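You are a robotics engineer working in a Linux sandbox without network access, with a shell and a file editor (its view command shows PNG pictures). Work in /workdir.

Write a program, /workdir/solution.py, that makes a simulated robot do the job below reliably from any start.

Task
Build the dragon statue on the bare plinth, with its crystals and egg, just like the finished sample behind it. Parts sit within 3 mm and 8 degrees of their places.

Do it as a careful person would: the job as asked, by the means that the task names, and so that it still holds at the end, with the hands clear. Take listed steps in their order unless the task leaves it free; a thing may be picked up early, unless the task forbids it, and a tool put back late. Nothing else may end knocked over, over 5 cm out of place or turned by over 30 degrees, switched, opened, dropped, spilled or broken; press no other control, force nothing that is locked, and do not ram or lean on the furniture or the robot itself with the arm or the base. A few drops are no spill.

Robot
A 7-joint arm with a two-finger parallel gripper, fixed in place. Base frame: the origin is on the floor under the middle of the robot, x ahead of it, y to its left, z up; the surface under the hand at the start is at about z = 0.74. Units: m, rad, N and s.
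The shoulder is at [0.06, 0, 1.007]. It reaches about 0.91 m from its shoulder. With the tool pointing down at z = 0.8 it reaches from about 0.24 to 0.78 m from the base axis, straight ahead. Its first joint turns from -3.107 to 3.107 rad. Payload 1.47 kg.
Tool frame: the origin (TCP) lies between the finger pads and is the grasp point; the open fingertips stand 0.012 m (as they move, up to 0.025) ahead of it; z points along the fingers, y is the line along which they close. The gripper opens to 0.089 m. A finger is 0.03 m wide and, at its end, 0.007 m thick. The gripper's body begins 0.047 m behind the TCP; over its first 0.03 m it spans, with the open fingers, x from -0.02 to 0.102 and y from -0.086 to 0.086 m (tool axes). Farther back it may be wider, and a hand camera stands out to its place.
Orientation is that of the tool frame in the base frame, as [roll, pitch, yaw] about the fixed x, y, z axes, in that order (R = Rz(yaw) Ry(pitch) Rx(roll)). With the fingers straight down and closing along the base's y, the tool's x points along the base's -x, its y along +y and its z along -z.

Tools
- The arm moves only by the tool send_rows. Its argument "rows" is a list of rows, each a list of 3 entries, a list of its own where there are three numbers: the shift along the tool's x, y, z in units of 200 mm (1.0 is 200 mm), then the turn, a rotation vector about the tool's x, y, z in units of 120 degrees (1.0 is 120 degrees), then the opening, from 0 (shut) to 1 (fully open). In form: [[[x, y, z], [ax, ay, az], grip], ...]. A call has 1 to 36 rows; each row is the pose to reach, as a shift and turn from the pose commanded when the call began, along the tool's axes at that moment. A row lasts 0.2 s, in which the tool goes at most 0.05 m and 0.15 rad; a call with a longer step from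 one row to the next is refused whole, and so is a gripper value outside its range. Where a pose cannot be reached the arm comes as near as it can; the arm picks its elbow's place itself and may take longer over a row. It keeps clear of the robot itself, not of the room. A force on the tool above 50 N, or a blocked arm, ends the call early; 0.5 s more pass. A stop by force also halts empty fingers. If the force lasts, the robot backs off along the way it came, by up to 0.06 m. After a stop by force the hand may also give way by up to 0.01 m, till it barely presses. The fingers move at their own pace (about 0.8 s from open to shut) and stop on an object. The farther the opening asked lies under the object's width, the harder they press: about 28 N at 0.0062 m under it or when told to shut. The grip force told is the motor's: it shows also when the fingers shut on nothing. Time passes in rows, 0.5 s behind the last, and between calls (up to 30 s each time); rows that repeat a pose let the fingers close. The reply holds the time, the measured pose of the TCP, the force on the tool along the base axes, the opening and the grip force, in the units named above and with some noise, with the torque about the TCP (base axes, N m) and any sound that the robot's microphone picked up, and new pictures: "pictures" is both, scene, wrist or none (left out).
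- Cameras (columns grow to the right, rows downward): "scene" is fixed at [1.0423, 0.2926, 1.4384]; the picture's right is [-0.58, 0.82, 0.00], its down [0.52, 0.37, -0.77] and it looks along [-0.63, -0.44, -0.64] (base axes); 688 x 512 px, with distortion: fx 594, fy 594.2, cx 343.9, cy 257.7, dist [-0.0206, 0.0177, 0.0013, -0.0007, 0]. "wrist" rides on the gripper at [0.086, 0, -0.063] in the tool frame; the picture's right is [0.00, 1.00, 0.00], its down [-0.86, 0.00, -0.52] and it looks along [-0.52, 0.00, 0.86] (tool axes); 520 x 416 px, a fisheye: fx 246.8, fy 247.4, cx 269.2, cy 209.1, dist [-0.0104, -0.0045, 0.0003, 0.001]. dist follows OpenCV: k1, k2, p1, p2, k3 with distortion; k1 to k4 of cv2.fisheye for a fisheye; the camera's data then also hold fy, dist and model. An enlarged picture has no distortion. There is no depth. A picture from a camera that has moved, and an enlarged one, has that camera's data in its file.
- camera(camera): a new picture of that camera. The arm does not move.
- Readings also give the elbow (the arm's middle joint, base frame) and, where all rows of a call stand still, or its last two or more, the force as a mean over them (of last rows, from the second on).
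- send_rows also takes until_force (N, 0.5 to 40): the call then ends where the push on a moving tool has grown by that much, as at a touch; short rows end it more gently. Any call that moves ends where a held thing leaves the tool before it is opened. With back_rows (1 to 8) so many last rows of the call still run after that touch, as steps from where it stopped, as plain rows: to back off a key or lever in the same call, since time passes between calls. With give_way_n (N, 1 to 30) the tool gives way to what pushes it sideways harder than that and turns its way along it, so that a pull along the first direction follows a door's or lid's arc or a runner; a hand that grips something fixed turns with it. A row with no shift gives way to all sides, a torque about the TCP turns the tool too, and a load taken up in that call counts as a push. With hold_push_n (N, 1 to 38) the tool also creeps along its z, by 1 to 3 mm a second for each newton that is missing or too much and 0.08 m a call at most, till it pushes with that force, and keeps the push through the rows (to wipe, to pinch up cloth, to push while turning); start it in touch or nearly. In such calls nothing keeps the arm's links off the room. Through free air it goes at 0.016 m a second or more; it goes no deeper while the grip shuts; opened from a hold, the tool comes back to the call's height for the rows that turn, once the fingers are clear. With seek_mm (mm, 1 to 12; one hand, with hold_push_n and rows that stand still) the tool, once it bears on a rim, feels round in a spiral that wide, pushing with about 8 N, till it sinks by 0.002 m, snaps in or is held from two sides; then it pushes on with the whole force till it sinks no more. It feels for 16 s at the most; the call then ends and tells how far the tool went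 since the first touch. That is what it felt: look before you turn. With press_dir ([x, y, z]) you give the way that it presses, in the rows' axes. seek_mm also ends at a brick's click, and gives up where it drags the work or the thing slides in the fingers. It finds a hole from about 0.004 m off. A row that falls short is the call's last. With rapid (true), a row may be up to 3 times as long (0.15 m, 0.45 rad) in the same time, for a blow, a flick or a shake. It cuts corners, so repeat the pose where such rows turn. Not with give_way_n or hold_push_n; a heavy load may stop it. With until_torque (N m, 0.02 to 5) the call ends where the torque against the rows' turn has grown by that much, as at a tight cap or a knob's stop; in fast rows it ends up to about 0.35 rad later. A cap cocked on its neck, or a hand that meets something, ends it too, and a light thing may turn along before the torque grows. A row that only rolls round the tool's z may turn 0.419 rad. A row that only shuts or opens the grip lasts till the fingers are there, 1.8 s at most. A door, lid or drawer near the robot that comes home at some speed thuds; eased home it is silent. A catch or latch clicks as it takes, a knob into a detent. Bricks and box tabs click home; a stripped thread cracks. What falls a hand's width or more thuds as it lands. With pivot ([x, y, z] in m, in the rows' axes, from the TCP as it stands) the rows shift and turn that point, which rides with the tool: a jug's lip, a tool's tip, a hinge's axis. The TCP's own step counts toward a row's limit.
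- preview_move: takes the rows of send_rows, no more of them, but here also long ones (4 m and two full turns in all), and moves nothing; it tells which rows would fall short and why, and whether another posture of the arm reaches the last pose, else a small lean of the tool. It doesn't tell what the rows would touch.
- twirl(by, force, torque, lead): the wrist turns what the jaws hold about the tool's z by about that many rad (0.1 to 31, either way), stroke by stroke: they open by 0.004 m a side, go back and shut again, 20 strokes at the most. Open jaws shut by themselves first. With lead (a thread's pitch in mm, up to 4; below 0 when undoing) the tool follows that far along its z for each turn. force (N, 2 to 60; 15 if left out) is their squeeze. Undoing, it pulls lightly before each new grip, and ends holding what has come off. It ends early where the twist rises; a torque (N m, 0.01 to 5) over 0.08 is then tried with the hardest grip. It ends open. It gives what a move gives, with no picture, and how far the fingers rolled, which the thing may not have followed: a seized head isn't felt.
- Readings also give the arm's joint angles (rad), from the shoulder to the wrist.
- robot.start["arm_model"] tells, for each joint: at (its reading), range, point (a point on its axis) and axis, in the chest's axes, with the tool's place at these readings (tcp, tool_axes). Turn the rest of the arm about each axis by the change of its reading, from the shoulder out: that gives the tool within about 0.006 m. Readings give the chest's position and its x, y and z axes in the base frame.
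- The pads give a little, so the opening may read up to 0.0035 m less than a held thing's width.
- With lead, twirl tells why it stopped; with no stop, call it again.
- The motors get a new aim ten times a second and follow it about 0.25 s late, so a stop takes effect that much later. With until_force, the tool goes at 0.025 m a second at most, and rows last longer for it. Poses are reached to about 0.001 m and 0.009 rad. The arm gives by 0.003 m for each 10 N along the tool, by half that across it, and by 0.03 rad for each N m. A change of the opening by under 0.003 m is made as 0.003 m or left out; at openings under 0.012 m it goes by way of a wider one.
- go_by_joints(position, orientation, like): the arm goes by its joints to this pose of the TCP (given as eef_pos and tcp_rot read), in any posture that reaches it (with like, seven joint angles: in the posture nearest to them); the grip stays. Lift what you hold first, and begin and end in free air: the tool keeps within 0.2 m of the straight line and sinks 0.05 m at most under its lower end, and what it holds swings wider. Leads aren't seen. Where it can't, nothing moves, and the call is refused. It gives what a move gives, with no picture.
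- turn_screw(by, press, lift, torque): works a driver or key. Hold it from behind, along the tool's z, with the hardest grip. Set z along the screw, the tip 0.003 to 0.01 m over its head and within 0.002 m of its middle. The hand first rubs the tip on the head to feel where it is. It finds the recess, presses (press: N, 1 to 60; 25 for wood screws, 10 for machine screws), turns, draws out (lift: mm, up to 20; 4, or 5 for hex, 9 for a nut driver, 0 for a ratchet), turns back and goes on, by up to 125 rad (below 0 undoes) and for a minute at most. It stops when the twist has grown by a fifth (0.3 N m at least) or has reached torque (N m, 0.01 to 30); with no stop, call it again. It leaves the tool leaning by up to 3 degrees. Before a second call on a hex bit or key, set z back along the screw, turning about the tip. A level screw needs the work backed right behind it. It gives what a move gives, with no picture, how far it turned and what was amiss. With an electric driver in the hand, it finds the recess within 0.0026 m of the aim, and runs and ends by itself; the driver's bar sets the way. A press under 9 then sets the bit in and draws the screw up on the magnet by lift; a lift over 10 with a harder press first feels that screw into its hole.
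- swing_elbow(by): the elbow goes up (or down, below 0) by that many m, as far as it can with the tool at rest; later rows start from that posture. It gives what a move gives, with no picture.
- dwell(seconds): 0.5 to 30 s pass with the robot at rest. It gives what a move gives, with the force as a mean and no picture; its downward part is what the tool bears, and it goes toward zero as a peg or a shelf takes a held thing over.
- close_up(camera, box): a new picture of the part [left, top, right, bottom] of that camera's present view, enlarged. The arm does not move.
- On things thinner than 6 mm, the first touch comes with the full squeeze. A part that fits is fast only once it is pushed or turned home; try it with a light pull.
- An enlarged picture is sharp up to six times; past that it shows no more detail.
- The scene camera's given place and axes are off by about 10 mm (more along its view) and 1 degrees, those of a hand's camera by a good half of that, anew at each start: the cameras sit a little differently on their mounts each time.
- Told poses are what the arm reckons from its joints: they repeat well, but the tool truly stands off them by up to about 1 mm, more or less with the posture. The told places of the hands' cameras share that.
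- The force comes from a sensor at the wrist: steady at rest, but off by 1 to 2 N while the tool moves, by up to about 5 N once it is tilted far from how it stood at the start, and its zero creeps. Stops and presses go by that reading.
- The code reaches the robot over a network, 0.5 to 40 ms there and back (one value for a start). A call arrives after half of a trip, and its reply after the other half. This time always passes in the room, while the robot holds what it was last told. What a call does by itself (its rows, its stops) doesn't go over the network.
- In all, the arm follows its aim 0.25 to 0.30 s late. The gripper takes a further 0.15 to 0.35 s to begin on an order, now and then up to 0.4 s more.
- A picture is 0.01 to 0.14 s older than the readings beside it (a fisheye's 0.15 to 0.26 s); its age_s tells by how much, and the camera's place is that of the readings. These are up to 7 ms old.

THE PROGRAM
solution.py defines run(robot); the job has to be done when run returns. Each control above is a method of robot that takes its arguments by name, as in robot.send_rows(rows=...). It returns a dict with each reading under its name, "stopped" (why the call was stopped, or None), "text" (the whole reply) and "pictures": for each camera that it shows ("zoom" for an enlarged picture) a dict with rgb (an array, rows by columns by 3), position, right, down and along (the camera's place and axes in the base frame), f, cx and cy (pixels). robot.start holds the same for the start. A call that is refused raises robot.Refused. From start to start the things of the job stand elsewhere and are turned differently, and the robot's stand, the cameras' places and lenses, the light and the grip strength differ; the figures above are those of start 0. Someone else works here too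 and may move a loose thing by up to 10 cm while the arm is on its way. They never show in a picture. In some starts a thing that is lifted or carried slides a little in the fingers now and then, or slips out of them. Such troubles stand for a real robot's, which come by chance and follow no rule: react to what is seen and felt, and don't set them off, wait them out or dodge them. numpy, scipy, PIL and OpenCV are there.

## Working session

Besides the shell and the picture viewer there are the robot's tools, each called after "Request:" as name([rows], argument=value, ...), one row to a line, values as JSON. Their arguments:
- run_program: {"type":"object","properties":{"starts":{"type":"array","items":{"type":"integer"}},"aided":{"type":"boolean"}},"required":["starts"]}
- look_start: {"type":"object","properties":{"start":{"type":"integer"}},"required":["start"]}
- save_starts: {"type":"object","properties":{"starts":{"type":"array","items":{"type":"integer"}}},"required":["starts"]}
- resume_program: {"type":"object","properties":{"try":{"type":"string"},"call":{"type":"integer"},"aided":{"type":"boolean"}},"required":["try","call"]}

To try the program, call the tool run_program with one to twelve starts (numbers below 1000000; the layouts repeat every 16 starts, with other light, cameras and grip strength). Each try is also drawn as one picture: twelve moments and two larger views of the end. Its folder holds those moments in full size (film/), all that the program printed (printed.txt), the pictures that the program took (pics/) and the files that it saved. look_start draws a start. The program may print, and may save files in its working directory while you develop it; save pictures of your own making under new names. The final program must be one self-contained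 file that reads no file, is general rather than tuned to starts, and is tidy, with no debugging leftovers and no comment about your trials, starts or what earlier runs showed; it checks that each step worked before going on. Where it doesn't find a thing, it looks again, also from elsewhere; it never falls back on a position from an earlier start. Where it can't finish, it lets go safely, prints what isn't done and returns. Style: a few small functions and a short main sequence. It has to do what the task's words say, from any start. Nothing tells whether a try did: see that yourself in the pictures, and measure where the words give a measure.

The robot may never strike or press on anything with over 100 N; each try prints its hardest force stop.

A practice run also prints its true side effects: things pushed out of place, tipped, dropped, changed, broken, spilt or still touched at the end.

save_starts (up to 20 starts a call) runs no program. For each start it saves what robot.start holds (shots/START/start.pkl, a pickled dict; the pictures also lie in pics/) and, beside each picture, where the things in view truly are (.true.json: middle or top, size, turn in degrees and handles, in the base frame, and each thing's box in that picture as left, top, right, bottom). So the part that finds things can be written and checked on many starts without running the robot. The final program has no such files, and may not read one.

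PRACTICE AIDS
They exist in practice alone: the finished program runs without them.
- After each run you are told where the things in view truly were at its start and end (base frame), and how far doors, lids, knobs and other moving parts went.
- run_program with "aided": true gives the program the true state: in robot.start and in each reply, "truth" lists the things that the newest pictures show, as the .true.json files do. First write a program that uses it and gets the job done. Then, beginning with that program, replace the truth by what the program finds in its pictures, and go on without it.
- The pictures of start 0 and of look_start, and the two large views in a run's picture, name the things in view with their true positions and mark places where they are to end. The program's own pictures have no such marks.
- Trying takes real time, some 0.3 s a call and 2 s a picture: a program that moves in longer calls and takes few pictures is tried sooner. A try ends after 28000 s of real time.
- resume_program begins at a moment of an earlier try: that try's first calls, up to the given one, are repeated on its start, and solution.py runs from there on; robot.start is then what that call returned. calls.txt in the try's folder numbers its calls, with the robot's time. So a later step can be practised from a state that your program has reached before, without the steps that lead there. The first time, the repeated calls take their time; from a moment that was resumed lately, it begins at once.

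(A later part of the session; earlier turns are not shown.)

```bash
cd /workdir; cat src/j_job.py src/i_hand.py
```

```text
# ---------------------------------------------------------------- the job

MOVES = 8


def install(arm, scene, part):
    """Looks at the part and moves it, till it is seen in its place; returns the scene as last seen."""
    try:
        for done in range(MOVES + 1):
            scene = find(arm, scene, part)
            if done and not (scene.seated(part) and apart(scene.home(part), scene.poses[part.name])[0] < 2.5 * MM):
                scene = follow_plinth(arm, scene)
            if scene.seated(part) or part.name not in scene.poses or done == MOVES:
                break
            scene = move(arm, scene, part)
    except Trouble as trouble:
        print(trouble)
    return scene


def inspect(arm, scene):
    """The names of the parts that are not seen in their places; a part that carries another one is judged by that."""
    seated = [part for part in KIT.values() if scene.seated(part)]
    points = np.vstack([scene.plinth[:3, 3], *(apply(scene.poses[part.name], part.surface) for part in seated)])
    pictures, good = look_at(arm, scene, points, 8), [part.parent for part in seated]
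    for part in seated:
        result = fit(part, scene.poses[part.name], pictures, scene.without(part.name), slack=(3, 3, 3, 3, 3, 2), reaches=(4, 2.5, 1.5))
        good += [part.name] if result.share > 0.35 and scene.with_part(part.name, result.pose).seated(part) else []
    return [name for name in KIT if name not in good]


def build(arm):
    """Plugs in each part, inspects the statue and mends what is amiss; returns the names of the parts that are not in place."""
    scene, amiss = refine_plinth(arm, survey(arm, find_plinth(arm))), list(KIT)
    calibrate_room_camera(arm, scene)
    for _ in range(3):
        for part in (KIT[name] for name in amiss):
            if part.parent == "plinth" or scene.seated(KIT[part.parent]):
                scene = install(arm, scene, part)
        if not (amiss := inspect(arm, scene)):
            break
    return [name for name in amiss if not scene.seated(KIT[name])]


def run(robot):
    arm = Arm(robot)
    try:
        amiss = build(arm)
        print("Not in place: " + ", ".join(amiss) if amiss else "The statue is built.")
    except (Trouble, robot.Refused) as trouble:
        print("The statue is not finished:", trouble)
    if holding(arm):
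        set_down(arm)
        release(arm)
    arm.move(at_height(arm.aim, max(arm.aim[2, 3], TABLE + STATUE_HEIGHT + 0.13)))
# ---------------------------------------------------------------- picking and putting

GIVE = np.array([0.15, 0.15, 0.25]) * MM
PROBES = [(0, 0), (2.5, 0), (-2.5, 0), (0, 2.5), (0, -2.5)]


def holding(arm):
    return arm.width == 0 and arm.opening > 3 * MM


def relieve(arm, free):
    """Gives way to the force that has come on top of `free`."""
    arm.rest()
    arm.move(shifted(arm.aim, (arm.force - free) * GIVE))


def release(arm):
    arm.grip(max(arm.opening + RELEASE_PLAY, arm.width))
    if not arm.move(backed(arm.aim), step=0.015):
        arm.move(shifted(arm.aim, 0.04 * UP), step=0.02)


def pick(arm, scene, part, grasp):
    """Closes the fingers on the part; tells whether they hold what they should.

    Shutting from wide open would drive their tips into the ground, so they first go only a little under the part's width."""
    tool = scene.poses[part.name] @ grasp.tool
    arm.width = min(grasp.width + PICK_PLAY, MAX_OPENING)
    if arm.travel(backed(tool), scene) or arm.move(tool, until_force=6):
        return False
    arm.trim(tool)
    free = arm.force
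    if grasp.width > 0.03:
        arm.grip(grasp.width - 0.011)
        if arm.opening < grasp.width - 8 * MM:
            return False
    arm.grip(0)
    relieve(arm, free)
    return holding(arm) and abs(arm.opening - grasp.width) < 8 * MM


def carry(arm, others, part, grasp, tool):
    return arm.travel(tool, others, apply(inv(grasp.tool), part.surface[::7]))


def stage(arm, others, load):
    """Poses of the tool, one roll after another, in which the room camera sees the load against a plain ground."""
    view, size, roll = arm.room_camera.photograph(), norm(load, axis=1).max(), roll_of(arm.aim)
    busy = ((colour_map(view, others) > 0) | (tint(view.rgb, "gold") > 0.15)).astype(np.float32)
    rolls = np.clip(roll, -1.3, 1.3) + np.radians([75, 25, -25, -75]) * np.copysign(1, roll)
    spots, options = apply(others.plinth, lattice((-0.2, -0.12, size), (0.2, 0.04, size + 0.2), 0.04).reshape(-1, 3)), []
    for spot in spots[others.tree.query(spots)[0] > size + 0.015]:
        sight = unit(view.eye - spot)
        lean = np.clip(np.arcsin(sight[2]) - 25 * DEG, 0, 28 * DEG) * unit(np.cross(-UP, sight))
        poses = [pose(spot, lean) @ hand((0, 0, 0), bearing(pose(spot)) - roll) for roll in rolls]
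        ground = cv2.remap(busy, view.project(np.array([apply(T, load) for T in poses])), None, cv2.INTER_NEAREST, borderValue=2)
        options.append((ground.mean() + norm(spot - others.plinth[:3, 3]) / 2 + 10 * max(0.01 - spare_reach(poses[0]), 0), poses))
    options.sort(key=lambda option: option[0])
    return next((poses for _, poses in options if all(others.clearance(T, arm.opening, load) > 0.025 for T in poses)), [])


def fit_in_hand(part, grasp, pictures, others):
    """Fits the held part to the pictures: near where it should be, or else however it can have slid and swung."""
    pads, expected = pose((fingertip(grasp.width) - PAD[1]) * UP), inv(grasp.tool)
    slack = (5, 0.5, 8, 2, 10, 2) if grasp.risk == 0 else (5, 2, 8, 8, 10, 8)
    near = fit(part, expected, pictures, others, slack, pads, (6, 4, 2.5, 1.5, 1.5), held=True)
    if near.share > CERTAIN:
        return near
    x, z, swing = lattice((-16, -8, -90), (16, 28, 90), (4, 4, 6)).reshape(-1, 3).T[..., None]
    guesses = pads @ pose((x * [1, 0, 0] + z * UP) * MM, swing * [0, DEG, 0]) @ inv(pads) @ expected
    order = np.argsort(-likeness(part, pictures, others, 0.01, held=True)(guesses))
    far = wide_fit(part, guesses[order], pictures, others, slack=np.multiply(slack, 1.5), frame=pads, held=True)
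    if far.share < SURE:
        far = wide_fit(part, swarm(part, apply(expected, part.centre_of_mass), pictures, others, held=True), pictures, others, held=True)
    return far if far.score > 1.2 * near.score else near


def see_in_hand(arm, others, part, grasp):
    """The grasp as the room camera sees it, for the part may have slid or swung between the pads; None if it has slipped out."""
    load, best = apply(inv(grasp.tool), part.surface[::7]), Fit(inv(grasp.tool))
    for _ in range(2):
        pictures = [arm.room_camera.photograph(T[:3, 3], norm(load, axis=1).max() + 0.02)
                    for T in stage(arm, others, load) if holding(arm) and not arm.travel(T, others, load)]
        if not holding(arm):
            return None
        if len(pictures) > 1:
            best = max(best, fit_in_hand(part, grasp, pictures, others), key=lambda result: result.share)
        if best.share > CERTAIN:
            break
    if best.share < SURE:
        return grasp
    distance, angle = apart(best.pose, inv(grasp.tool))
    unmoved = distance < 3 * MM and angle < 4 * DEG and grasp.risk == 0
    return Grasp(inv(halfway(best.pose, inv(grasp.tool)) if unmoved else best.pose), arm.opening, grasp.risk)


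def sink(arm, seat, free):
    """Lowers the peg, giving way to side forces, till it goes no deeper; returns how far it stays above its seat."""
    before = np.inf
    while holding(arm):
        arm.move(at_height(arm.aim, seat[2, 3] - 8 * MM), step=1 * MM, until_force=3)
        if not 0.3 * MM < before - arm.tcp[2, 3] or arm.tcp[2, 3] < seat[2, 3] - 5 * MM:
            break
        before = arm.tcp[2, 3]
        arm.move(shifted(arm.aim, -2 * MM * UP))
        relieve(arm, free)
    return arm.tcp[2, 3] - seat[2, 3]


def plug_in(arm, part, grasp, place):
    """Feels the peg into the socket and presses it home lightly; tells whether it went in."""
    seat, length = at_height(place.pose, place.ground) @ grasp.tool, part.peg_length * MM
    for x, y in PROBES:
        above = shifted(seat, apply(upright((0, 0, 0), yaw_of(seat)), [x * MM, y * MM, length + 5 * MM]))
        if arm.move(above, step=0.01, until_force=5):
            break
        arm.trim(above)
        free = arm.force
        left = sink(arm, seat, free)
        for twist in (4, -8, 13, -18):
            if length - 5 * MM < left < length - 1.5 * MM:
                axis = pose((arm.aim @ inv(grasp.tool))[:3, 3])
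                arm.move(axis @ upright((0, 0, 0), twist * DEG) @ inv(axis) @ arm.aim)
                left = sink(arm, seat, free)
        if not holding(arm) or not -5 * MM < left < length + 3 * MM:
            break
        if left < length - 5 * MM:
            arm.move(shifted(arm.aim, -0.012 * UP), step=1 * MM, until_force=8)
            relieve(arm, free)
            return holding(arm)
        arm.move(at_height(arm.aim, seat[2, 3] + length + 5 * MM), step=5 * MM)
    return False


def set_down(arm, height=TABLE + 0.015):
    """Lowers what the hand holds till it touches, or the tool is at that height."""
    arm.move(at_height(arm.aim, height), step=4 * MM, until_force=3)


def lay_aside(arm, others, part, grasp):
    """Lays what the hand holds on the board, as far from other things as can be."""
    spots = free_spots(others, 300)
    carry(arm, others, part, grasp, hand(spots[others.tree.query(spots)[0].argmax()] + 0.15 * UP, 0))
    set_down(arm)


def put(arm, others, part, grasp, place):
    """Puts the held part in the place, or else in the next best one; returns its pose if that was a socket."""
    failed = []
    while holding(arm) and (grasp := see_in_hand(arm, others, part, grasp)):
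        if place.name != "board" or "board" in failed or not best_move(others, part, None, [place], [grasp]):
            if not (choice := plan(others, part, None, [grasp], failed)):
                return lay_aside(arm, others, part, grasp)
            place = choice[1]
        tool = place.pose @ grasp.tool
        if not carry(arm, others, part, grasp, shifted(tool, HOVER * UP)):
            if place.name == "board":
                return set_down(arm, tool[2, 3] - 2 * MM)
            if plug_in(arm, part, grasp, place):
                return at_height(place.pose, place.ground)
        failed.append(place.name)
    return None


def move(arm, scene, part):
    """Moves the part a step nearer to its goal; returns the scene as it then should be, without the part if its pose is unsure."""
    others, start, end = scene.without(part.name), squared(scene, part, scene.poses[part.name]), None
    if not (choice := next(filter(None, (plan(others, part, start, grasps) for grasps in grasp_sets(part, start))), None)):
        raise Trouble(f"there is no way to take the {part.name}")
    if pick(arm, others.with_part(part.name, start), part, choice[0]):
        arm.move(shifted(arm.aim, 0.025 * UP), step=7 * MM)
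        end = put(arm, others, part, *choice)
    release(arm)
    return others if end is None else others.with_part(part.name, end)
```

```bash
cd /workdir; cat src/h_plan.py
```

```text
# ---------------------------------------------------------------- choosing a grasp and a place

PAD = np.array([15, 18.5]) * MM
PICK_PLAY, RELEASE_PLAY, HOVER = 13 * MM, 8 * MM, 0.05
CRAMPED = 25
TILTS = np.arange(-63, 64, 9) * DEG


@dataclass
class Grasp:
    """The tool's pose in the part's frame, the part's width between the pads, and how unsure the hold is."""
    tool: np.ndarray
    width: float
    risk: float = 0


@dataclass
class Place:
    """A pose in which to let go of a part, the height of the ground under it, and how awkward it is to go on from there."""
    name: str
    pose: np.ndarray
    ground: float
    cost: float = 0


def squeeze(points, spots):
    """Closes the pads on points given in the tool's axes, with their middles at each of the spots (x, z).

    Returns for both pads how far out they stop, and where (x, z) the part bulges most on or just beside them."""
    x, y, z = points.T
    beyond, out = np.maximum(abs(x - spots[:, :1]) - PAD[0], abs(z - spots[:, 1:]) - PAD[1]), np.array([[y], [-y]])
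    weights = (beyond < 3 * MM) * np.exp(out / MM) + 1e-99
    return np.where(beyond < 0, out, -1).max(2), weights @ points[:, ::2] / weights.sum(2, keepdims=True)


def proper_grasps(part):
    """Grasps of the upright part from above, with the fingertips clear of what it stands on."""
    grasps = []
    for yaw in part.grip_yaw + np.arange(0, 360, 90 if part.symmetry == 4 else 180) * DEG:
        for tilt in np.arange(-35, 36, 2.5) * DEG:
            pads = hand(np.array(part.grip) * MM, yaw, tilt)
            pads = at_height(pads, max(pads[2, 3], PAD @ [abs(np.sin(tilt)), np.cos(tilt)] + 3 * MM))
            width = 2 * squeeze(apply(inv(pads), part.surface), np.zeros((1, 2)))[0].max()
            grasps.append(Grasp(pads @ pose((PAD[1] - fingertip(width)) * UP), width))
    return grasps


def loose_grasps(part, T, margin=3.5):
    """Grasps of a part that lies anyhow: the pads close level on two opposite bulges, at least `margin` mm inside their edges."""
    solid, centre = apply(T, part.solid[::1 + len(part.solid) // 2500]), apply(T, part.centre_of_mass)
    heights, pitch = solid[:, 2] - centre[2], np.clip(part.radius / 12, 1.5 * MM, 5 * MM)
    spread, low = min(part.radius + 10 * MM, 60 * MM), heights.min() + 1.5 * MM - 2 * pitch
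    corners = lattice((-spread, low), (spread, heights.max() - 6 * MM), pitch).reshape(-1, 2)
    grasps = []
    for yaw in np.arctan2(T[1, 2], T[0, 2]) + np.arange(0, 180, 10) * DEG:
        for tilt in TILTS:
            axes, sin, cos = hand(centre, yaw, tilt), np.sin(tilt), np.cos(tilt)
            spots = (corners + [0, PAD @ [abs(sin), cos]]) @ [[cos, sin], [sin, -cos]]
            stops, bulges = squeeze(apply(inv(axes), solid), spots)
            widths, margins, levers = stops.sum(0), (PAD - abs(bulges - spots)).min((0, 2)) / MM, norm(bulges.mean(0), axis=1)
            skews = norm(bulges[0] - bulges[1], axis=1) / np.maximum(widths, MM)
            risks = 15 * skews + np.maximum(8 - margins, 0) + (levers + widths) / (20 * MM) + 2 * (widths < 10 * MM)
            sound = (margins > margin) & (skews < 0.3) & (levers * part.weight < 0.04)
            for k in np.flatnonzero(sound & (widths > 6 * MM) & (widths < MAX_OPENING - 10 * MM)):
                tool = inv(T) @ axes @ pose([spots[k, 0], (stops[0, k] - stops[1, k]) / 2, spots[k, 1] + PAD[1] - fingertip(widths[k])])
                grasps += [Grasp(tool * flip, widths[k], risks[k]) for flip in (1, [-1, -1, 1, 1])]
    return grasps


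def grasp_sets(part, T):
    """The kinds of grasp to try in turn; the last are slight ones, also slanted to reach farther."""
    if tilt_of(T) < 25 * DEG:
        yield proper_grasps(part)
    yield loose_grasps(part, T)
    for slant in (0, 8 * DEG, 16 * DEG):
        yield loose_grasps(part, pose(turn=-slant * outward(T)) @ T, 1.5)


def strain(T):
    """How awkward poses of the tool are for the arm; infinite where they can't be had."""
    lean, roll = np.arccos(np.clip(-T[..., 2, 2], -1, 1)), abs(roll_of(T))
    possible = (lean < MAX_LEAN) & (roll < MAX_ROLL + 0.2) & (spare_reach(shifted(T, 0.04 * UP)) > 0)
    return np.where(possible, 4 * lean + 0.15 * roll + 10 * np.maximum(roll - MAX_ROLL, 0), np.inf)


def effort(others, tools, widths, ground, play):
    """How awkward it is to grip at each of the tool's poses; infinite where the arm can't get there or a finger meets the ground."""
    lowest = tools[:, 2, 3] + fingertip(widths) * tools[:, 2, 2] - PAD[0] * abs(tools[:, 2, 0]) - (widths / 2 + 13 * MM) * abs(tools[:, 2, 1])
    costs, free = np.full(len(tools), np.inf), lowest > ground + 1 * MM
    costs[free] = strain(tools[free])
    free = costs < np.inf
    costs[free] += CRAMPED * ~others.open_to(tools[free], widths[free] + play)
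    return costs


def efforts(others, grasps, places, play):
    """How awkward each grasp is at each place."""
    tools, widths = np.reshape([grasp.tool for grasp in grasps], (-1, 4, 4)), np.array([grasp.width for grasp in grasps])
    return np.reshape([place.cost + effort(others, place.pose @ tools, widths, place.ground, play) for place in places], (len(places), len(grasps)))


def picking(others, part, starts, grasps):
    """How awkward each grasp is with the part in each of the starts."""
    grounds = [T[2, 3] if tilt_of(T) < 4 * DEG else min(others.board_top, apply(T, part.solid)[:, 2].min()) for T in starts]
    return efforts(others, grasps, [Place("start", T, ground) for T, ground in zip(starts, grounds)], PICK_PLAY)


def outlook(others, part, grasps, starts, places):
    """For each start, how awkward it is at best to get the part from there to one of the places."""
    onward = efforts(others, grasps, places, RELEASE_PLAY).min(0, initial=np.inf) + [grasp.risk for grasp in grasps]
    best = [k for k in np.argsort(onward)[:1000] if onward[k] < np.inf and fits_round(part, grasps[k])]
    return (picking(others, part, starts, [grasps[k] for k in best]) + onward[best]).min(1, initial=40)


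def fits_round(part, grasp):
    """Whether the slightly opened hand keeps off the part."""
    return hand_clearance(grasp.tool, min(grasp.width + RELEASE_PLAY, MAX_OPENING), part.solid) > 0.5 * MM


def backed(tool, by=HOVER):
    return tool @ pose(-by * UP)


def crowding(others, part, T, grasp, play):
    """How tight it is for the hand, which comes and goes along its fingers and takes the part straight up or down.

    It is infinite where the hand would touch something."""
    opening, tool, own = min(grasp.width + play, MAX_OPENING), T @ grasp.tool, apply(T, part.solid)
    empty = [backed(tool, by) for by in (0, 0.015, 0.03, HOVER)] + [shifted(backed(tool), rise * UP) for rise in (0.025, 0.05)]
    laden = [shifted(tool, rise * UP) for rise in (0.02, 0.04, 0.07, 0.1)]
    if min(others.clearance(tool, width) for width in (opening, grasp.width)) < 0.5 * MM:
        return np.inf
    gaps = np.array([min(hand_clearance(within_reach(T), opening, points) for T in way)
                     for way, points in ((empty, own), (empty + laden, others.things))]) / MM
    return np.inf if gaps.min() < 0.5 else max(0, *([4, 10] - gaps))


def best_move(others, part, start, places, grasps):
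    """The best grasp and place, or None; there is no start if the part is in the hand already."""
    costs = efforts(others, grasps, places, RELEASE_PLAY) + [grasp.risk for grasp in grasps]
    if start is not None:
        costs += picking(others, part, [start], grasps)
    axes, best, choice = np.reshape([grasp.tool[:3, :3] for grasp in grasps], (-1, 9)), np.inf, None
    for _ in range(300):
        if costs.min(initial=np.inf) >= best:
            break
        i, k = np.unravel_index(costs.argmin(), costs.shape)
        at_start = 0 if start is None else crowding(others, part, start, grasps[k], PICK_PLAY)
        at_end = 0 if at_start == np.inf else crowding(others, part, places[i].pose, grasps[k], RELEASE_PLAY)
        if costs[i, k] + max(at_start, at_end) < best:
            best, choice = costs[i, k] + max(at_start, at_end), (grasps[k], places[i])
        alike = axes @ axes[k] > 2.999
        costs[:, alike] += min(at_start, 2)
        costs[i, alike] += min(at_end, 2)
        costs[i if at_start < np.inf else slice(None), k] = np.inf
    return choice


def sockets(name, seats, costs, part):
    """Places with the peg in a socket, all the way or far enough to stay there."""
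    return [Place(name, shifted(seat, rise * MM * UP), seat[2, 3], cost + rise / 2 + 2 * max(rise + 8 - part.peg_length, 0))
            for seat, cost in zip(seats, costs) for rise in np.arange(0, part.peg_length - 3.5, 2)]


def goal_places(scene, part):
    """The part's own socket, between where it should be and where the part under it was seen."""
    seat = scene.home(part)
    if part.parent in scene.poses:
        seen = halfway(seat, scene.poses[part.parent] @ pose(np.array(part.socket) * MM))
        seat = upright([*seen[:2, 3], seat[2, 3]], heading(seen))
    return sockets("goal", quarter_turns(seat, part.symmetry), [0, 20, 20, 20], part)


def stand_places(scene, part):
    seats = quarter_turns(scene.blocks[part.name][0]) if part.name in scene.blocks else []
    costs = outlook(scene, part, proper_grasps(part), seats, goal_places(scene, part))
    return sockets("stand", seats, costs - costs.min(initial=np.inf), part)


def free_spots(scene, count):
    """Random points on the board that are away from its edges and from the parts."""
    board, box = scene.blocks["board"]
    spots = apply(board, DICE.uniform(-1, 1, (count, 3)) * (box[0, 1] - [0.055, 0.055, 0]))
    return spots[cKDTree(scene.things[:, :2]).query(spots[:, :2])[0] > 0.05]


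def settle(part, turns):
    """How the part comes to lie on level ground when it is let go in each of these turns."""
    points = part.solid[ConvexHull(part.solid).vertices] - part.centre_of_mass
    for step in np.linspace(0.12, 0, 150):
        feet = turns @ pose(points[(turns[:, 2, :3] @ points.T).argmin(1)])
        turns = pose(turn=step * np.cross(unit(feet[:, :3, 3]), UP)) @ turns
    return turns


def ways_to_lie(part, grasps):
    """The commonest ways in which the part comes to lie, each with grasps and with the turns in which they let it go for that."""
    grasps = DICE.choice(grasps, 1500)
    turns = np.array([hand((0, 0, 0), 0, DICE.choice(TILTS)) @ inv(grasp.tool) for grasp in grasps])
    turns[:, :3, 3] = 0
    rests, *nudged = (settle(part, pose(turn=np.radians([x, y, 0])) @ turns) for x, y in [(0, 0), (0, 12), (0, -12), (8, 0), (-8, 0)])
    left = np.all([(rests * other)[:, 2].sum(1) > np.cos(60 * DEG) for other in nudged], axis=0)
    for _ in range(6):
        alike = (rests[:, 2] @ rests[:, 2].T > np.cos(12 * DEG)) & left
        rest, members = rests[alike.sum(1).argmax()], alike[alike.sum(1).argmax()]
        if members.sum() > 2:
            near = turns[members, 2] @ rest[2] > np.cos(15 * DEG)
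            yield rest, grasps[members], np.where(near[:, None, None], rest, rest @ inv(rests[members]) @ turns[members])
        left &= ~members


def laid(part, spots, turns):
    """Poses in which the part has these turns, its centre of mass over the spots and its lowest point level with them."""
    poses = turns @ pose(-part.centre_of_mass)
    return pose(spots - apply_each(poses, part.solid)[..., 2].min(1, keepdims=True) * UP) @ poses


def board_places(scene, part, grasps):
    """Places to let go of the part, so that it can be taken better. A flat one may lie on a stand, where the pads get round it."""
    onward, places = stand_places(scene, part) + goal_places(scene, part), []
    for rest, holds, turns in ways_to_lie(part, grasps):
        spots = free_spots(scene, 3000)
        k, spins = DICE.integers(len(holds), size=len(spots)), pose(turn=DICE.uniform(-np.pi, np.pi, (len(spots), 1)) * UP)
        holds, turns, drops = holds[k], turns[k], DICE.choice([0, 5, 10, 16], len(spots)) * MM
        if np.ptp(part.solid @ rest[2, :3]) < STAND_SIZE[2] * MM:
            spots[::2] = DICE.choice([T[:3, 3] for name, (T, _) in scene.blocks.items() if name in KIT], len(spots[::2]))
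            turns[::2] = rest
        releases, rests = laid(part, spots + drops[:, None] * UP, spins @ turns), laid(part, spots, spins @ rest)
        costs = 8 * np.arccos(np.clip(turns[:, 2] @ rest[2], -1, 1)) + drops / (4 * MM)
        tools, widths = releases @ [grasp.tool for grasp in holds], np.array([grasp.width for grasp in holds])
        rough = costs + effort(scene, tools, widths, scene.board_top, RELEASE_PLAY) + DICE.uniform(0, 8, len(spots))
        clear = np.all([scene.headroom(poses, part.solid[::5], 4).min(1) > -2 * MM for poses in (releases, rests)], axis=0)
        best = [k for k in np.argsort(rough) if clear[k] and rough[k] < np.inf][:80]
        ahead = outlook(scene, part, loose_grasps(part, rest), rests[best], onward)
        places += [Place("board", releases[best[k]], scene.board_top, costs[best[k]] + ahead[k]) for k in np.argsort(ahead)[:12]]
    return places


def plan(others, part, start, grasps, failed=()):
    """A grasp and a place that bring the part nearer to its goal, or None. A part held anyhow goes back on its stand first."""
    if start is not None:
        costs = picking(others, part, [start], grasps)[0]
        grasps = [grasps[k] for k in np.flatnonzero(costs < costs.min(initial=np.inf) + CRAMPED / 2) if fits_round(part, grasps[k])]
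    for name in ("goal", "stand", "board") if all(grasp.risk == 0 for grasp in grasps) else ("stand", "goal", "board"):
        if grasps and failed.count(name) < 2:
            places = board_places(others, part, grasps) if name == "board" else (goal_places if name == "goal" else stand_places)(others, part)
            if choice := best_move(others, part, start, places, grasps):
                return choice
    return None
```

```bash
cd /workdir; cat src/a_geom.py src/b_kit.py src/bb_scene.py
```

```text
"""Builds the dragon statue: finds the plinth and the parts with the hand camera, then plugs in one part after another."""
from dataclasses import dataclass, replace
from functools import cache, cached_property

import cv2
import numpy as np
from scipy import ndimage
from scipy.optimize import least_squares, linear_sum_assignment
from scipy.spatial import ConvexHull, cKDTree
from scipy.spatial.transform import Rotation

MM = 0.001
DEG = np.pi / 180
UP = np.array([0.0, 0.0, 1.0])
DICE = np.random.default_rng(0)
inv, norm = np.linalg.inv, np.linalg.norm


class Trouble(Exception):
    """A step that cannot be done."""


# ---------------------------------------------------------------- poses (4 x 4 matrices)

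def pose(at=(0, 0, 0), turn=(0, 0, 0)):
    T = np.zeros((*np.broadcast(at, turn).shape[:-1], 4, 4))
    T[..., :3, :3], T[..., :3, 3], T[..., 3, 3] = Rotation.from_rotvec(turn).as_matrix(), at, 1
    return T


def upright(at, yaw):
    return pose(at, yaw * UP)


def shifted(T, by):
    return pose(by) @ T


def at_height(T, z):
    return shifted(T, (z - T[2, 3]) * UP)


def apply(T, points):
    return np.asarray(points) @ T[:3, :3].T + T[:3, 3]


def apply_each(poses, points):
    return points @ poses[:, :3, :3].transpose(0, 2, 1) + poses[:, None, :3, 3]


def turn_of(T):
    return Rotation.from_matrix(T[:3, :3]).as_rotvec()


def apart(A, B):
    """The distance and the angle between two poses."""
    return norm(A[:3, 3] - B[:3, 3]), norm(turn_of(inv(A) @ B))


def halfway(A, B):
    return A @ pose((inv(A) @ B)[:3, 3] / 2, turn_of(inv(A) @ B) / 2)


def tilt_of(T):
    return np.arccos(np.clip(T[..., 2, 2], -1, 1))


def heading(T):
    return np.arctan2(T[1, 0], T[0, 0])


def wrap(angle):
    return (angle + np.pi) % (2 * np.pi) - np.pi


def unit(v):
    return v / np.maximum(norm(v, axis=-1, keepdims=True), 1e-12)


# ---------------------------------------------------------------- the kit (mm; x to the dragon's front, origin at the peg's root)

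PLINTH_TOP = (206, 132)
PLINTH_SIZE = (214, 140, 28)
STAND_SIZE = (44, 44, 18)
BOARD_SIZE, BOARD_MIDDLE = (680, 320, 16), (0, 20)
WING_SWEEP, WING_POST, POST_SIZE = 148 * DEG, (30, 0, 15), (10, 14, 33)
GRAIN = 2.5 * MM
GLOBE = np.array([[np.cos(a) * np.cos(b), np.sin(a) * np.cos(b), np.sin(b)]
                  for a in np.arange(0, 360, 15) * DEG for b in np.arange(-90, 91, 15) * DEG]).round(6)


def hull(*nodes, roundness=1):
    """One convex piece around nodes (x, y, z, radius or three radii); roundness 0 makes the nodes boxes."""
    return [np.vstack([[x, y, z] + np.sign(GLOBE) * abs(GLOBE) ** roundness * r for x, y, z, r in nodes]) * MM]


def loft(*nodes, roundness=1):
    return [hull(*ends, roundness=roundness)[0] for ends in zip(nodes, nodes[1:])]


def lathe(*rings, roundness=1):
    return hull(*[(0, 0, z, (r, r, 0)) for z, r in rings], roundness=roundness)


def paired(pieces):
    return pieces + [piece * [1, -1, 1] for piece in pieces]


def tail_shape():
    skin = lathe((0, 9.7), (5, 10.3)) + loft(
        (8.8, 0.3, 12.7, 10.0), (-7.0, 0.6, 12.5, 9.0), (-16.1, 5.0, 13.1, 8.6), (-24.1, 11.8, 16.3, 7.4),
        (-26.9, 20.6, 22.0, 6.4), (-26.3, 31.3, 31.2, 5.2), (-17.9, 39.5, 44.5, 3.5))
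    return skin, hull((-22.5, 44.2, 47.9, 0), (-20.5, 35.7, 49.8, 0), (-12.9, 33.9, 45.8, 0), (-12.4, 45.4, 42.4, 0), (-7.2, 45.1, 61.8, 0))


def body_shape():
    trunk = loft((-12.4, 0, 3, (24.3, 22.2, 0)), (-11.1, 0, 15, (33.2, 24.9, 0)), (-7.5, 0, 30, (29.7, 24.9, 0)), (-0.8, 0, 40, (29.3, 22.9, 0)),
                 (2.5, 0, 50, (28.3, 21.8, 0)), (6.0, 0, 62, (32.4, 24.4, 0)), (6.8, 0, 74, (28.8, 21.9, 0)), roundness=0.8)
    legs = (loft((24.2, 17.1, 44.1, 7.0), (31.8, 19.2, 26.0, 5.4), (37.3, 17.3, 9.2, 5.0))
            + loft((-21.8, 22.0, 22.6, 8.2), (-5.7, 23.8, 20.8, 8.0), (-13.8, 26.5, 5.9, 4.5), (5.7, 26.8, 5.6, 4.4)))
    belly = loft((20, 0, 10, (3, 11, 2)), (28, 0, 40, (3, 11, 2)), (35, 0, 60, (3, 11, 2)), (34, 0, 72, (3, 11, 2)), roundness=0.3)
    spines = loft((-45, 0, 14, (4, 2, 2)), (-30, 0, 50, (4, 2, 2)), (-23, 0, 72, (4, 2, 2)))
    claws = hull((44, 17, 3, (5, 5, 3))) + hull((14, 26, 4, (6, 5, 3)))
    return trunk + paired(legs), belly + spines + paired(claws)


def neck_shape():
    skin = loft(*[(x, 0, z, (13.0 - z / 50 * 3.0, 11.6 - z / 50 * 2.4, 0)) for x, z in [(0.8, 0), (-0.1, 12), (2.0, 25), (6.1, 38), (8.8, 50)]], roundness=0.8)
    plates = loft((11, 0, 5, (2, 7, 2)), (11, 0, 22, (2, 7, 2)), (16, 0, 45, (2, 7, 2)), roundness=0.3)
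    return skin, plates + loft((-14, 0, 7, (4, 2, 2)), (-13, 0, 22, (4, 2, 2)), (-5, 0, 46, (4, 2, 2)))


def head_shape():
    skull = hull((-11.0, 0, 14.7, (0, 7.5, 7.3)), (-4, 0, 16.1, (0, 9.5, 9.7)), (4, 0, 14.4, (0, 12.2, 13.2)), (12, 0, 16.5, (0, 9.7, 9.1)),
                 (31.9, 0, 13.3, (0, 4.2, 4.4)))
    horns = loft((-3, 8, 19, 3.5), (-11, 13, 27, 3), (-17, 15, 36, 2), (-21, 14, 44, 1))
    return skull + lathe((0, 9.1), (6, 9.6)) + hull((7.7, 0, 5.9, 5.0), (23.8, 0, -0.4, 2.7)), paired(horns + hull((9, 10, 19, 3)))


def wing_shape(side):
    elbow = (10.6, 0, 71.8)
    tips = [(86.8, 0, 99.4), (92.7, 0, 60.6), (69.0, 0, 29.3), (33.8, 0, 14.8)]
    rim = [tips[0], (78.2, 0, 86.0), (81.6, 0, 70.9), tips[1], (76.5, 0, 54.5), (67.6, 0, 42.2), tips[2], (50.3, 0, 31.4), (38.8, 0, 25.0), tips[3], (3, 0, 14.8)]
    arm = lathe((0, 6.7), (7.1, 7.0)) + loft((0, 0, 7, 5.5), (-0.0, 0, 30, 5.8), (3.8, 0, 52, 5.2), (11.5, 0, 70.9, 4.8))
    ribs = [hull((*elbow, 3.9), (*tip, 2.1))[0] for tip in tips]
    web = [hull(*[(*corner, (0, 2.4, 0)) for corner in (elbow, *edge)])[0] for edge in zip(rim, rim[1:])]
    claw = hull((11, 0, 75, 2), (10, 0, 84, 0.5))
    return [[apply(upright((0, 0, 0), side * WING_SWEEP), piece) for piece in group] for group in (arm + ribs + web, claw)]


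def egg_shape():
    return lathe((0, 7.4), (4, 10.8), (9, 12.3), (15, 12.6), (26, 9.8), (31, 6.2), (33.2, 2.3)), []


def crystal_shape(height):
    return lathe((0, 8.1), (height - 15.9, 9.6), (height, 0), roundness=0), []


@dataclass
class Part:
    """A part: where it plugs in, its peg, where the pads hold it, and its shape (skin in its own colour, and trim)."""
    name: str
    colour: str
    parent: str
    socket: tuple
    peg_width: float
    peg_length: float
    grip: tuple
    shape: tuple
    grip_yaw: float = 0
    symmetry: int = 1
    hard_trim: bool = False

    def __post_init__(self):
        half = self.peg_width / 2
        peg = lathe((0, half), (2.5 - self.peg_length, half), (-self.peg_length, half - 1.5), roundness=0)
        self.skin, self.trim, self.peg = ([piece[ConvexHull(piece).vertices] for piece in group] for group in (*self.shape, peg))
        self.pieces = self.skin + self.trim + self.peg
        self.corners = np.vstack(self.pieces)
        self.middle = (self.corners.min(0) + self.corners.max(0)) / 2
        self.radius = norm(self.corners - self.middle, axis=1).max()
        self.inside, self.surface, _ = sample_solid(self.pieces)
        self.centre_of_mass, self.weight = self.inside.mean(0), len(self.inside) * GRAIN ** 3 * 1e4
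        self.solid = sample_solid(self.skin + self.peg + self.trim * self.hard_trim)[1]
        self.marks, self.normals = DICE.choice(np.array(sample_solid(self.skin)[1:]), 90, axis=1)


def lattice(low, high, pitch):
    return np.stack(np.meshgrid(*[np.arange(a, b + 1e-9, step) for a, b, step in np.broadcast(low, high, pitch)], indexing="ij"), axis=-1)


def sample_solid(pieces, pitch=GRAIN):
    """Points inside a union of convex pieces, points on its surface, and its normals there."""
    corners = np.vstack(pieces)
    grid = lattice(corners.min(0) - pitch / 2, corners.max(0) + pitch, pitch).reshape(-1, 3)
    height, normal = np.ones(len(grid)), np.zeros_like(grid)
    for piece in pieces:
        faces = ConvexHull(piece).equations
        near = np.flatnonzero(((grid > piece.min(0) - pitch) & (grid < piece.max(0) + pitch)).all(1))
        above = grid[near] @ faces[:, :3].T + faces[:, 3]
        closer = above.max(1) < height[near]
        height[near[closer]], normal[near[closer]] = above.max(1)[closer], faces[above.argmax(1)[closer], :3]
    shell = abs(height) < pitch / 2
    return grid[height < 0], (grid - height[:, None] * normal)[shell], normal[shell]


KIT = {part.name: part for part in [
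    Part("tail", "red", "plinth", (-66, -10, 0), 10, 14.5, (11, 0, 21.5), tail_shape(), -3 * DEG),
    Part("egg", "gold", "plinth", (12, 46, 0), 8, 12, (0, 0, 22), egg_shape(), symmetry=4),
    Part("short crystal", "green", "plinth", (78, 38, 0), 8, 12, (0, 0, 23), crystal_shape(40), symmetry=4),
    Part("tall crystal", "blue", "plinth", (78, -38, 0), 8, 12, (0, 0, 32), crystal_shape(62), symmetry=4),
    Part("body", "red", "plinth", (0, -10, 0), 16, 15, (6, 0, 60), body_shape()),
    Part("neck", "red", "body", (21, 0, 74), 10, 13, (4, 0, 32), neck_shape()),
    Part("right wing", "red", "body", (-5, -12, 74), 8, 13, (-11, -7, 54), wing_shape(-1), -WING_SWEEP),
    Part("left wing", "red", "body", (-5, 12, 74), 8, 13, (-11, 7, 54), wing_shape(1), WING_SWEEP),
    Part("head", "red", "neck", (8, 0, 50), 8, 12, (9, 0, 22.5), head_shape(), hard_trim=True)]}


# ---------------------------------------------------------------- the hand and what is in its way

SHOULDER = np.array([0.06, 0.0, 1.007])
REACH, WRIST_BEHIND, WRIST_ASIDE = 0.637, 0.247, 0.076
MAX_OPENING, MAX_ROLL, MAX_LEAN = 0.089, 2.7, 64 * DEG
CELL, MAP = 3 * MM, 400


def hand(at, yaw, tilt=0.0):
    """A pose of the tool, pointing down but for a tilt about the line along which it closes."""
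    return upright(at, yaw) @ pose(turn=(0, -tilt, 0)) @ pose(turn=(np.pi, 0, 0))


def lean_of(T):
    """The turn that takes straight down to the tool's direction."""
    return unit(np.cross(-UP, T[:3, 2])) * np.arccos(np.clip(-T[2, 2], -1, 1))


def yaw_of(T):
    """The tool's heading with its lean taken out."""
    x, y = (T[..., k, 0] * (1 - T[..., 2, 2]) + T[..., k, 2] * T[..., 2, 0] for k in (0, 1))
    return np.arctan2(y, x)


def bearing(T):
    return np.arctan2(T[..., 1, 3], T[..., 0, 3] - SHOULDER[0])


def roll_of(T):
    """About the angle of the arm's last joint."""
    return wrap(bearing(T) - yaw_of(T))


def wrist_of(T):
    along = T[..., :3, 2]
    behind = T[..., :3, 3] - WRIST_BEHIND * along
    return behind + WRIST_ASIDE * unit(np.cross(np.cross(along, SHOULDER - behind), along))


def spare_reach(T):
    return REACH - norm(wrist_of(T) - SHOULDER, axis=-1)


def outward(T):
    """The axis about which a tool at T turns to point away from the shoulder."""
    return np.array([np.sin(bearing(T)), -np.cos(bearing(T)), 0])


def within_reach(T):
    """The pose, leaned outward if the arm is too short for it."""
    T, step = T.copy(), pose(turn=0.005 * outward(T))
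    for _ in range(200):
        if spare_reach(T) >= 0:
            break
        T[:3, :3] = step[:3, :3] @ T[:3, :3]
    return T


def fingertip(opening):
    """How far the fingertips stand ahead of the TCP: they swing on links, and so draw back as they open."""
    return np.sqrt((55 * MM) ** 2 - (opening / 2 - 8.6 * MM) ** 2) - 30 * MM


def gripper_boxes(opening):
    """The hand as boxes (lower and upper corner) in the tool frame; those on the side of +y come first."""
    w, tip = opening / 2 / MM, fingertip(opening) / MM
    half = np.array([[-15, w, tip - 10, 15, w + 9, tip], [-15, w, -15, 15, w + 16, tip - 10], [-16, w, -22, 16, w + 20, -15],
                     [-18, w, -32, 18, w + 28, -22], [-19, 12, -62, 19, min(w + 54, 88), -32], [-20, 0, -75, 20, 54, -47],
                     [-40, 0, -200, 40, 54, -65], [66, -24, -100, 104, 24, -47], [20, 0, -120, 70, 24, -65],
                     [-66, 0, -135, 0, 26, -80]]).reshape(-1, 2, 3) * MM
    return np.vstack([half, np.sort(half * [1, -1, 1], axis=1)])


def box_corners(boxes):
    return boxes[:, np.array(list(np.ndindex(2, 2, 2))), [0, 1, 2]].reshape(-1, 3)


@cache
def hand_points(opening):
    """Points about 12 mm apart on the outside of the hand."""
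    boxes = gripper_boxes(opening)
    points = np.vstack([lattice(low, high, (high - low) / np.ceil((high - low) / 0.012)).reshape(-1, 3) for low, high in boxes])
    inside = (points > boxes[:, :1] + [MM, -MM, -MM]) & (points < boxes[:, 1:] - MM)
    return points[~inside.all(2).any(0)].astype(np.float32)


def box_gap(points, boxes):
    """The least distance between points and boxes, below 0 inside, up to 3 cm."""
    points, (low, high) = points.T.copy(), boxes.transpose(1, 0, 2)[..., None]
    points = points.compress(((points > low.min(0) - 0.03) & (points < high.max(0) + 0.03)).all(0), axis=1)
    gaps = np.maximum(low - points, points - high)
    return (norm(np.maximum(gaps, 0), axis=1) + np.minimum(gaps.max(1), 0)).min(initial=0.03)


def hand_clearance(T, opening, points):
    local = apply(inv(T), points)
    local[:, 1] = abs(local[:, 1])
    return box_gap(local, gripper_boxes(opening)[:10])


def block_under(T, size):
    return T, np.array([[[-0.5, -0.5, -1], [0.5, 0.5, 0]]]) * size * MM


def block_top(T, box):
    return apply(T, lattice(box[0, 0] * [1, 1, 0], box[0, 1], 2 * MM)[:, :, 0])


def block_rim(T, box):
    top = block_top(T, box)
    return np.vstack([top[0], top[-1], top[:, 0], top[:, -1]])


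@dataclass(frozen=True)
class Scene:
    """The floor's height, the parts' poses by name, the blocks as (pose, box) by name, and points on other things."""
    floor: float
    poses: dict
    blocks: dict
    clutter: np.ndarray

    @property
    def plinth(self):
        return self.blocks["plinth"][0]

    @property
    def board_top(self):
        return self.floor + BOARD_SIZE[2] * MM

    @property
    def stand_top(self):
        return self.board_top + STAND_SIZE[2] * MM

    def over_board(self, point):
        board, box = self.blocks["board"]
        return (abs(apply(inv(board), point)) < box[0, 1])[:2].all()

    def home(self, part):
        """The pose in which the part belongs."""
        return (self.plinth if part.parent == "plinth" else self.home(KIT[part.parent])) @ pose(np.array(part.socket) * MM)

    def seated(self, part):
        """Whether the part sits in its place, as far as it was seen."""
        if part.name not in self.poses:
            return False
        off = inv(self.home(part)) @ self.poses[part.name]
        angle = tilt_of(off) if part.symmetry == 4 else norm(turn_of(off))
        return -5 * MM < off[2, 3] < 2.5 * MM and norm(off[:2, 3]) < 4.5 * MM and angle < 10 * DEG

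    def without(self, name):
        return replace(self, poses={other: T for other, T in self.poses.items() if other != name})

    def with_part(self, name, T):
        return replace(self, poses={**self.poses, name: T})

    def with_block(self, name, T, size=STAND_SIZE):
        return replace(self, blocks={**self.blocks, name: block_under(T, size)})

    def with_stand(self, part, T):
        """The scene with the stand of a part that stands at T, and the post on which a wing leans."""
        scene, post = self.with_block(part.name, T), T @ upright((0, 0, 0), part.grip_yaw) @ pose(np.array(WING_POST) * MM)
        return scene.with_block("post of the " + part.name, post, POST_SIZE) if "wing" in part.name else scene

    def with_clutter(self, *clouds):
        return replace(self, clutter=np.vstack([self.clutter, *clouds]))

    @cached_property
    def things(self):
        return np.vstack([self.clutter, *(apply(T, KIT[name].surface) for name, T in self.poses.items())])

    @cached_property
    def points(self):
        return np.vstack([self.things, *(block_rim(*block) for block in self.blocks.values())])

    @cached_property
    def tree(self):
        return cKDTree(self.points)

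    @cached_property
    def relief(self):
        """How high things stand, as a map with its middle at the base and cells of CELL."""
        tops = np.vstack([self.things, *(block_top(*block).reshape(-1, 3) for block in self.blocks.values())])
        heights = np.full((2 * MAP, 2 * MAP), self.floor, np.float32)
        np.maximum.at(heights, tuple(np.clip(tops[:, 1::-1] / CELL + MAP, 0, 2 * MAP - 1).round().astype(int).T), tops[:, 2])
        return heights

    def headroom(self, poses, points, spread=0):
        """For each of many poses, how high each of the points stands over the relief, widened by so many cells."""
        x, y, z = ((poses[:, k, :3] @ points.T + poses[:, k, 3:]).astype(np.float32) for k in range(3))
        relief = cv2.dilate(self.relief, np.ones((2 * spread + 1,) * 2)) if spread else self.relief
        return z - cv2.remap(relief, x / CELL + MAP, y / CELL + MAP, cv2.INTER_NEAREST)

    def open_to(self, tools, openings):
        """Roughly, for many poses at once, whether the hand can come down to them."""
        clear, steps = np.zeros(len(tools), bool), np.round(openings / (4 * MM))
        for step in np.unique(steps):
            clear[steps == step] = self.headroom(tools[steps == step].astype(np.float32), hand_points(step * 4 * MM)).min(1) > 0
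        return clear

    def ground_gap(self, points):
        """How near the points come to the floor and to the blocks, up to 3 cm."""
        return min([points[:, 2].min() - self.floor, *(box_gap(apply(inv(T), points), box) for T, box in self.blocks.values())])

    def gap(self, points):
        return min(self.ground_gap(points), self.tree.query(points, distance_upper_bound=0.03)[0].min())

    def clearance(self, T, opening, load=None):
        """How near the hand and the wrist come to anything, and the points that the hand carries, up to 3 cm."""
        return min(self.ground_gap(apply(T, box_corners(gripper_boxes(opening)))), hand_clearance(T, opening, self.points),
                   self.tree.query(wrist_of(T))[0] - 0.06, np.inf if load is None else self.gap(apply(T, load)))
```

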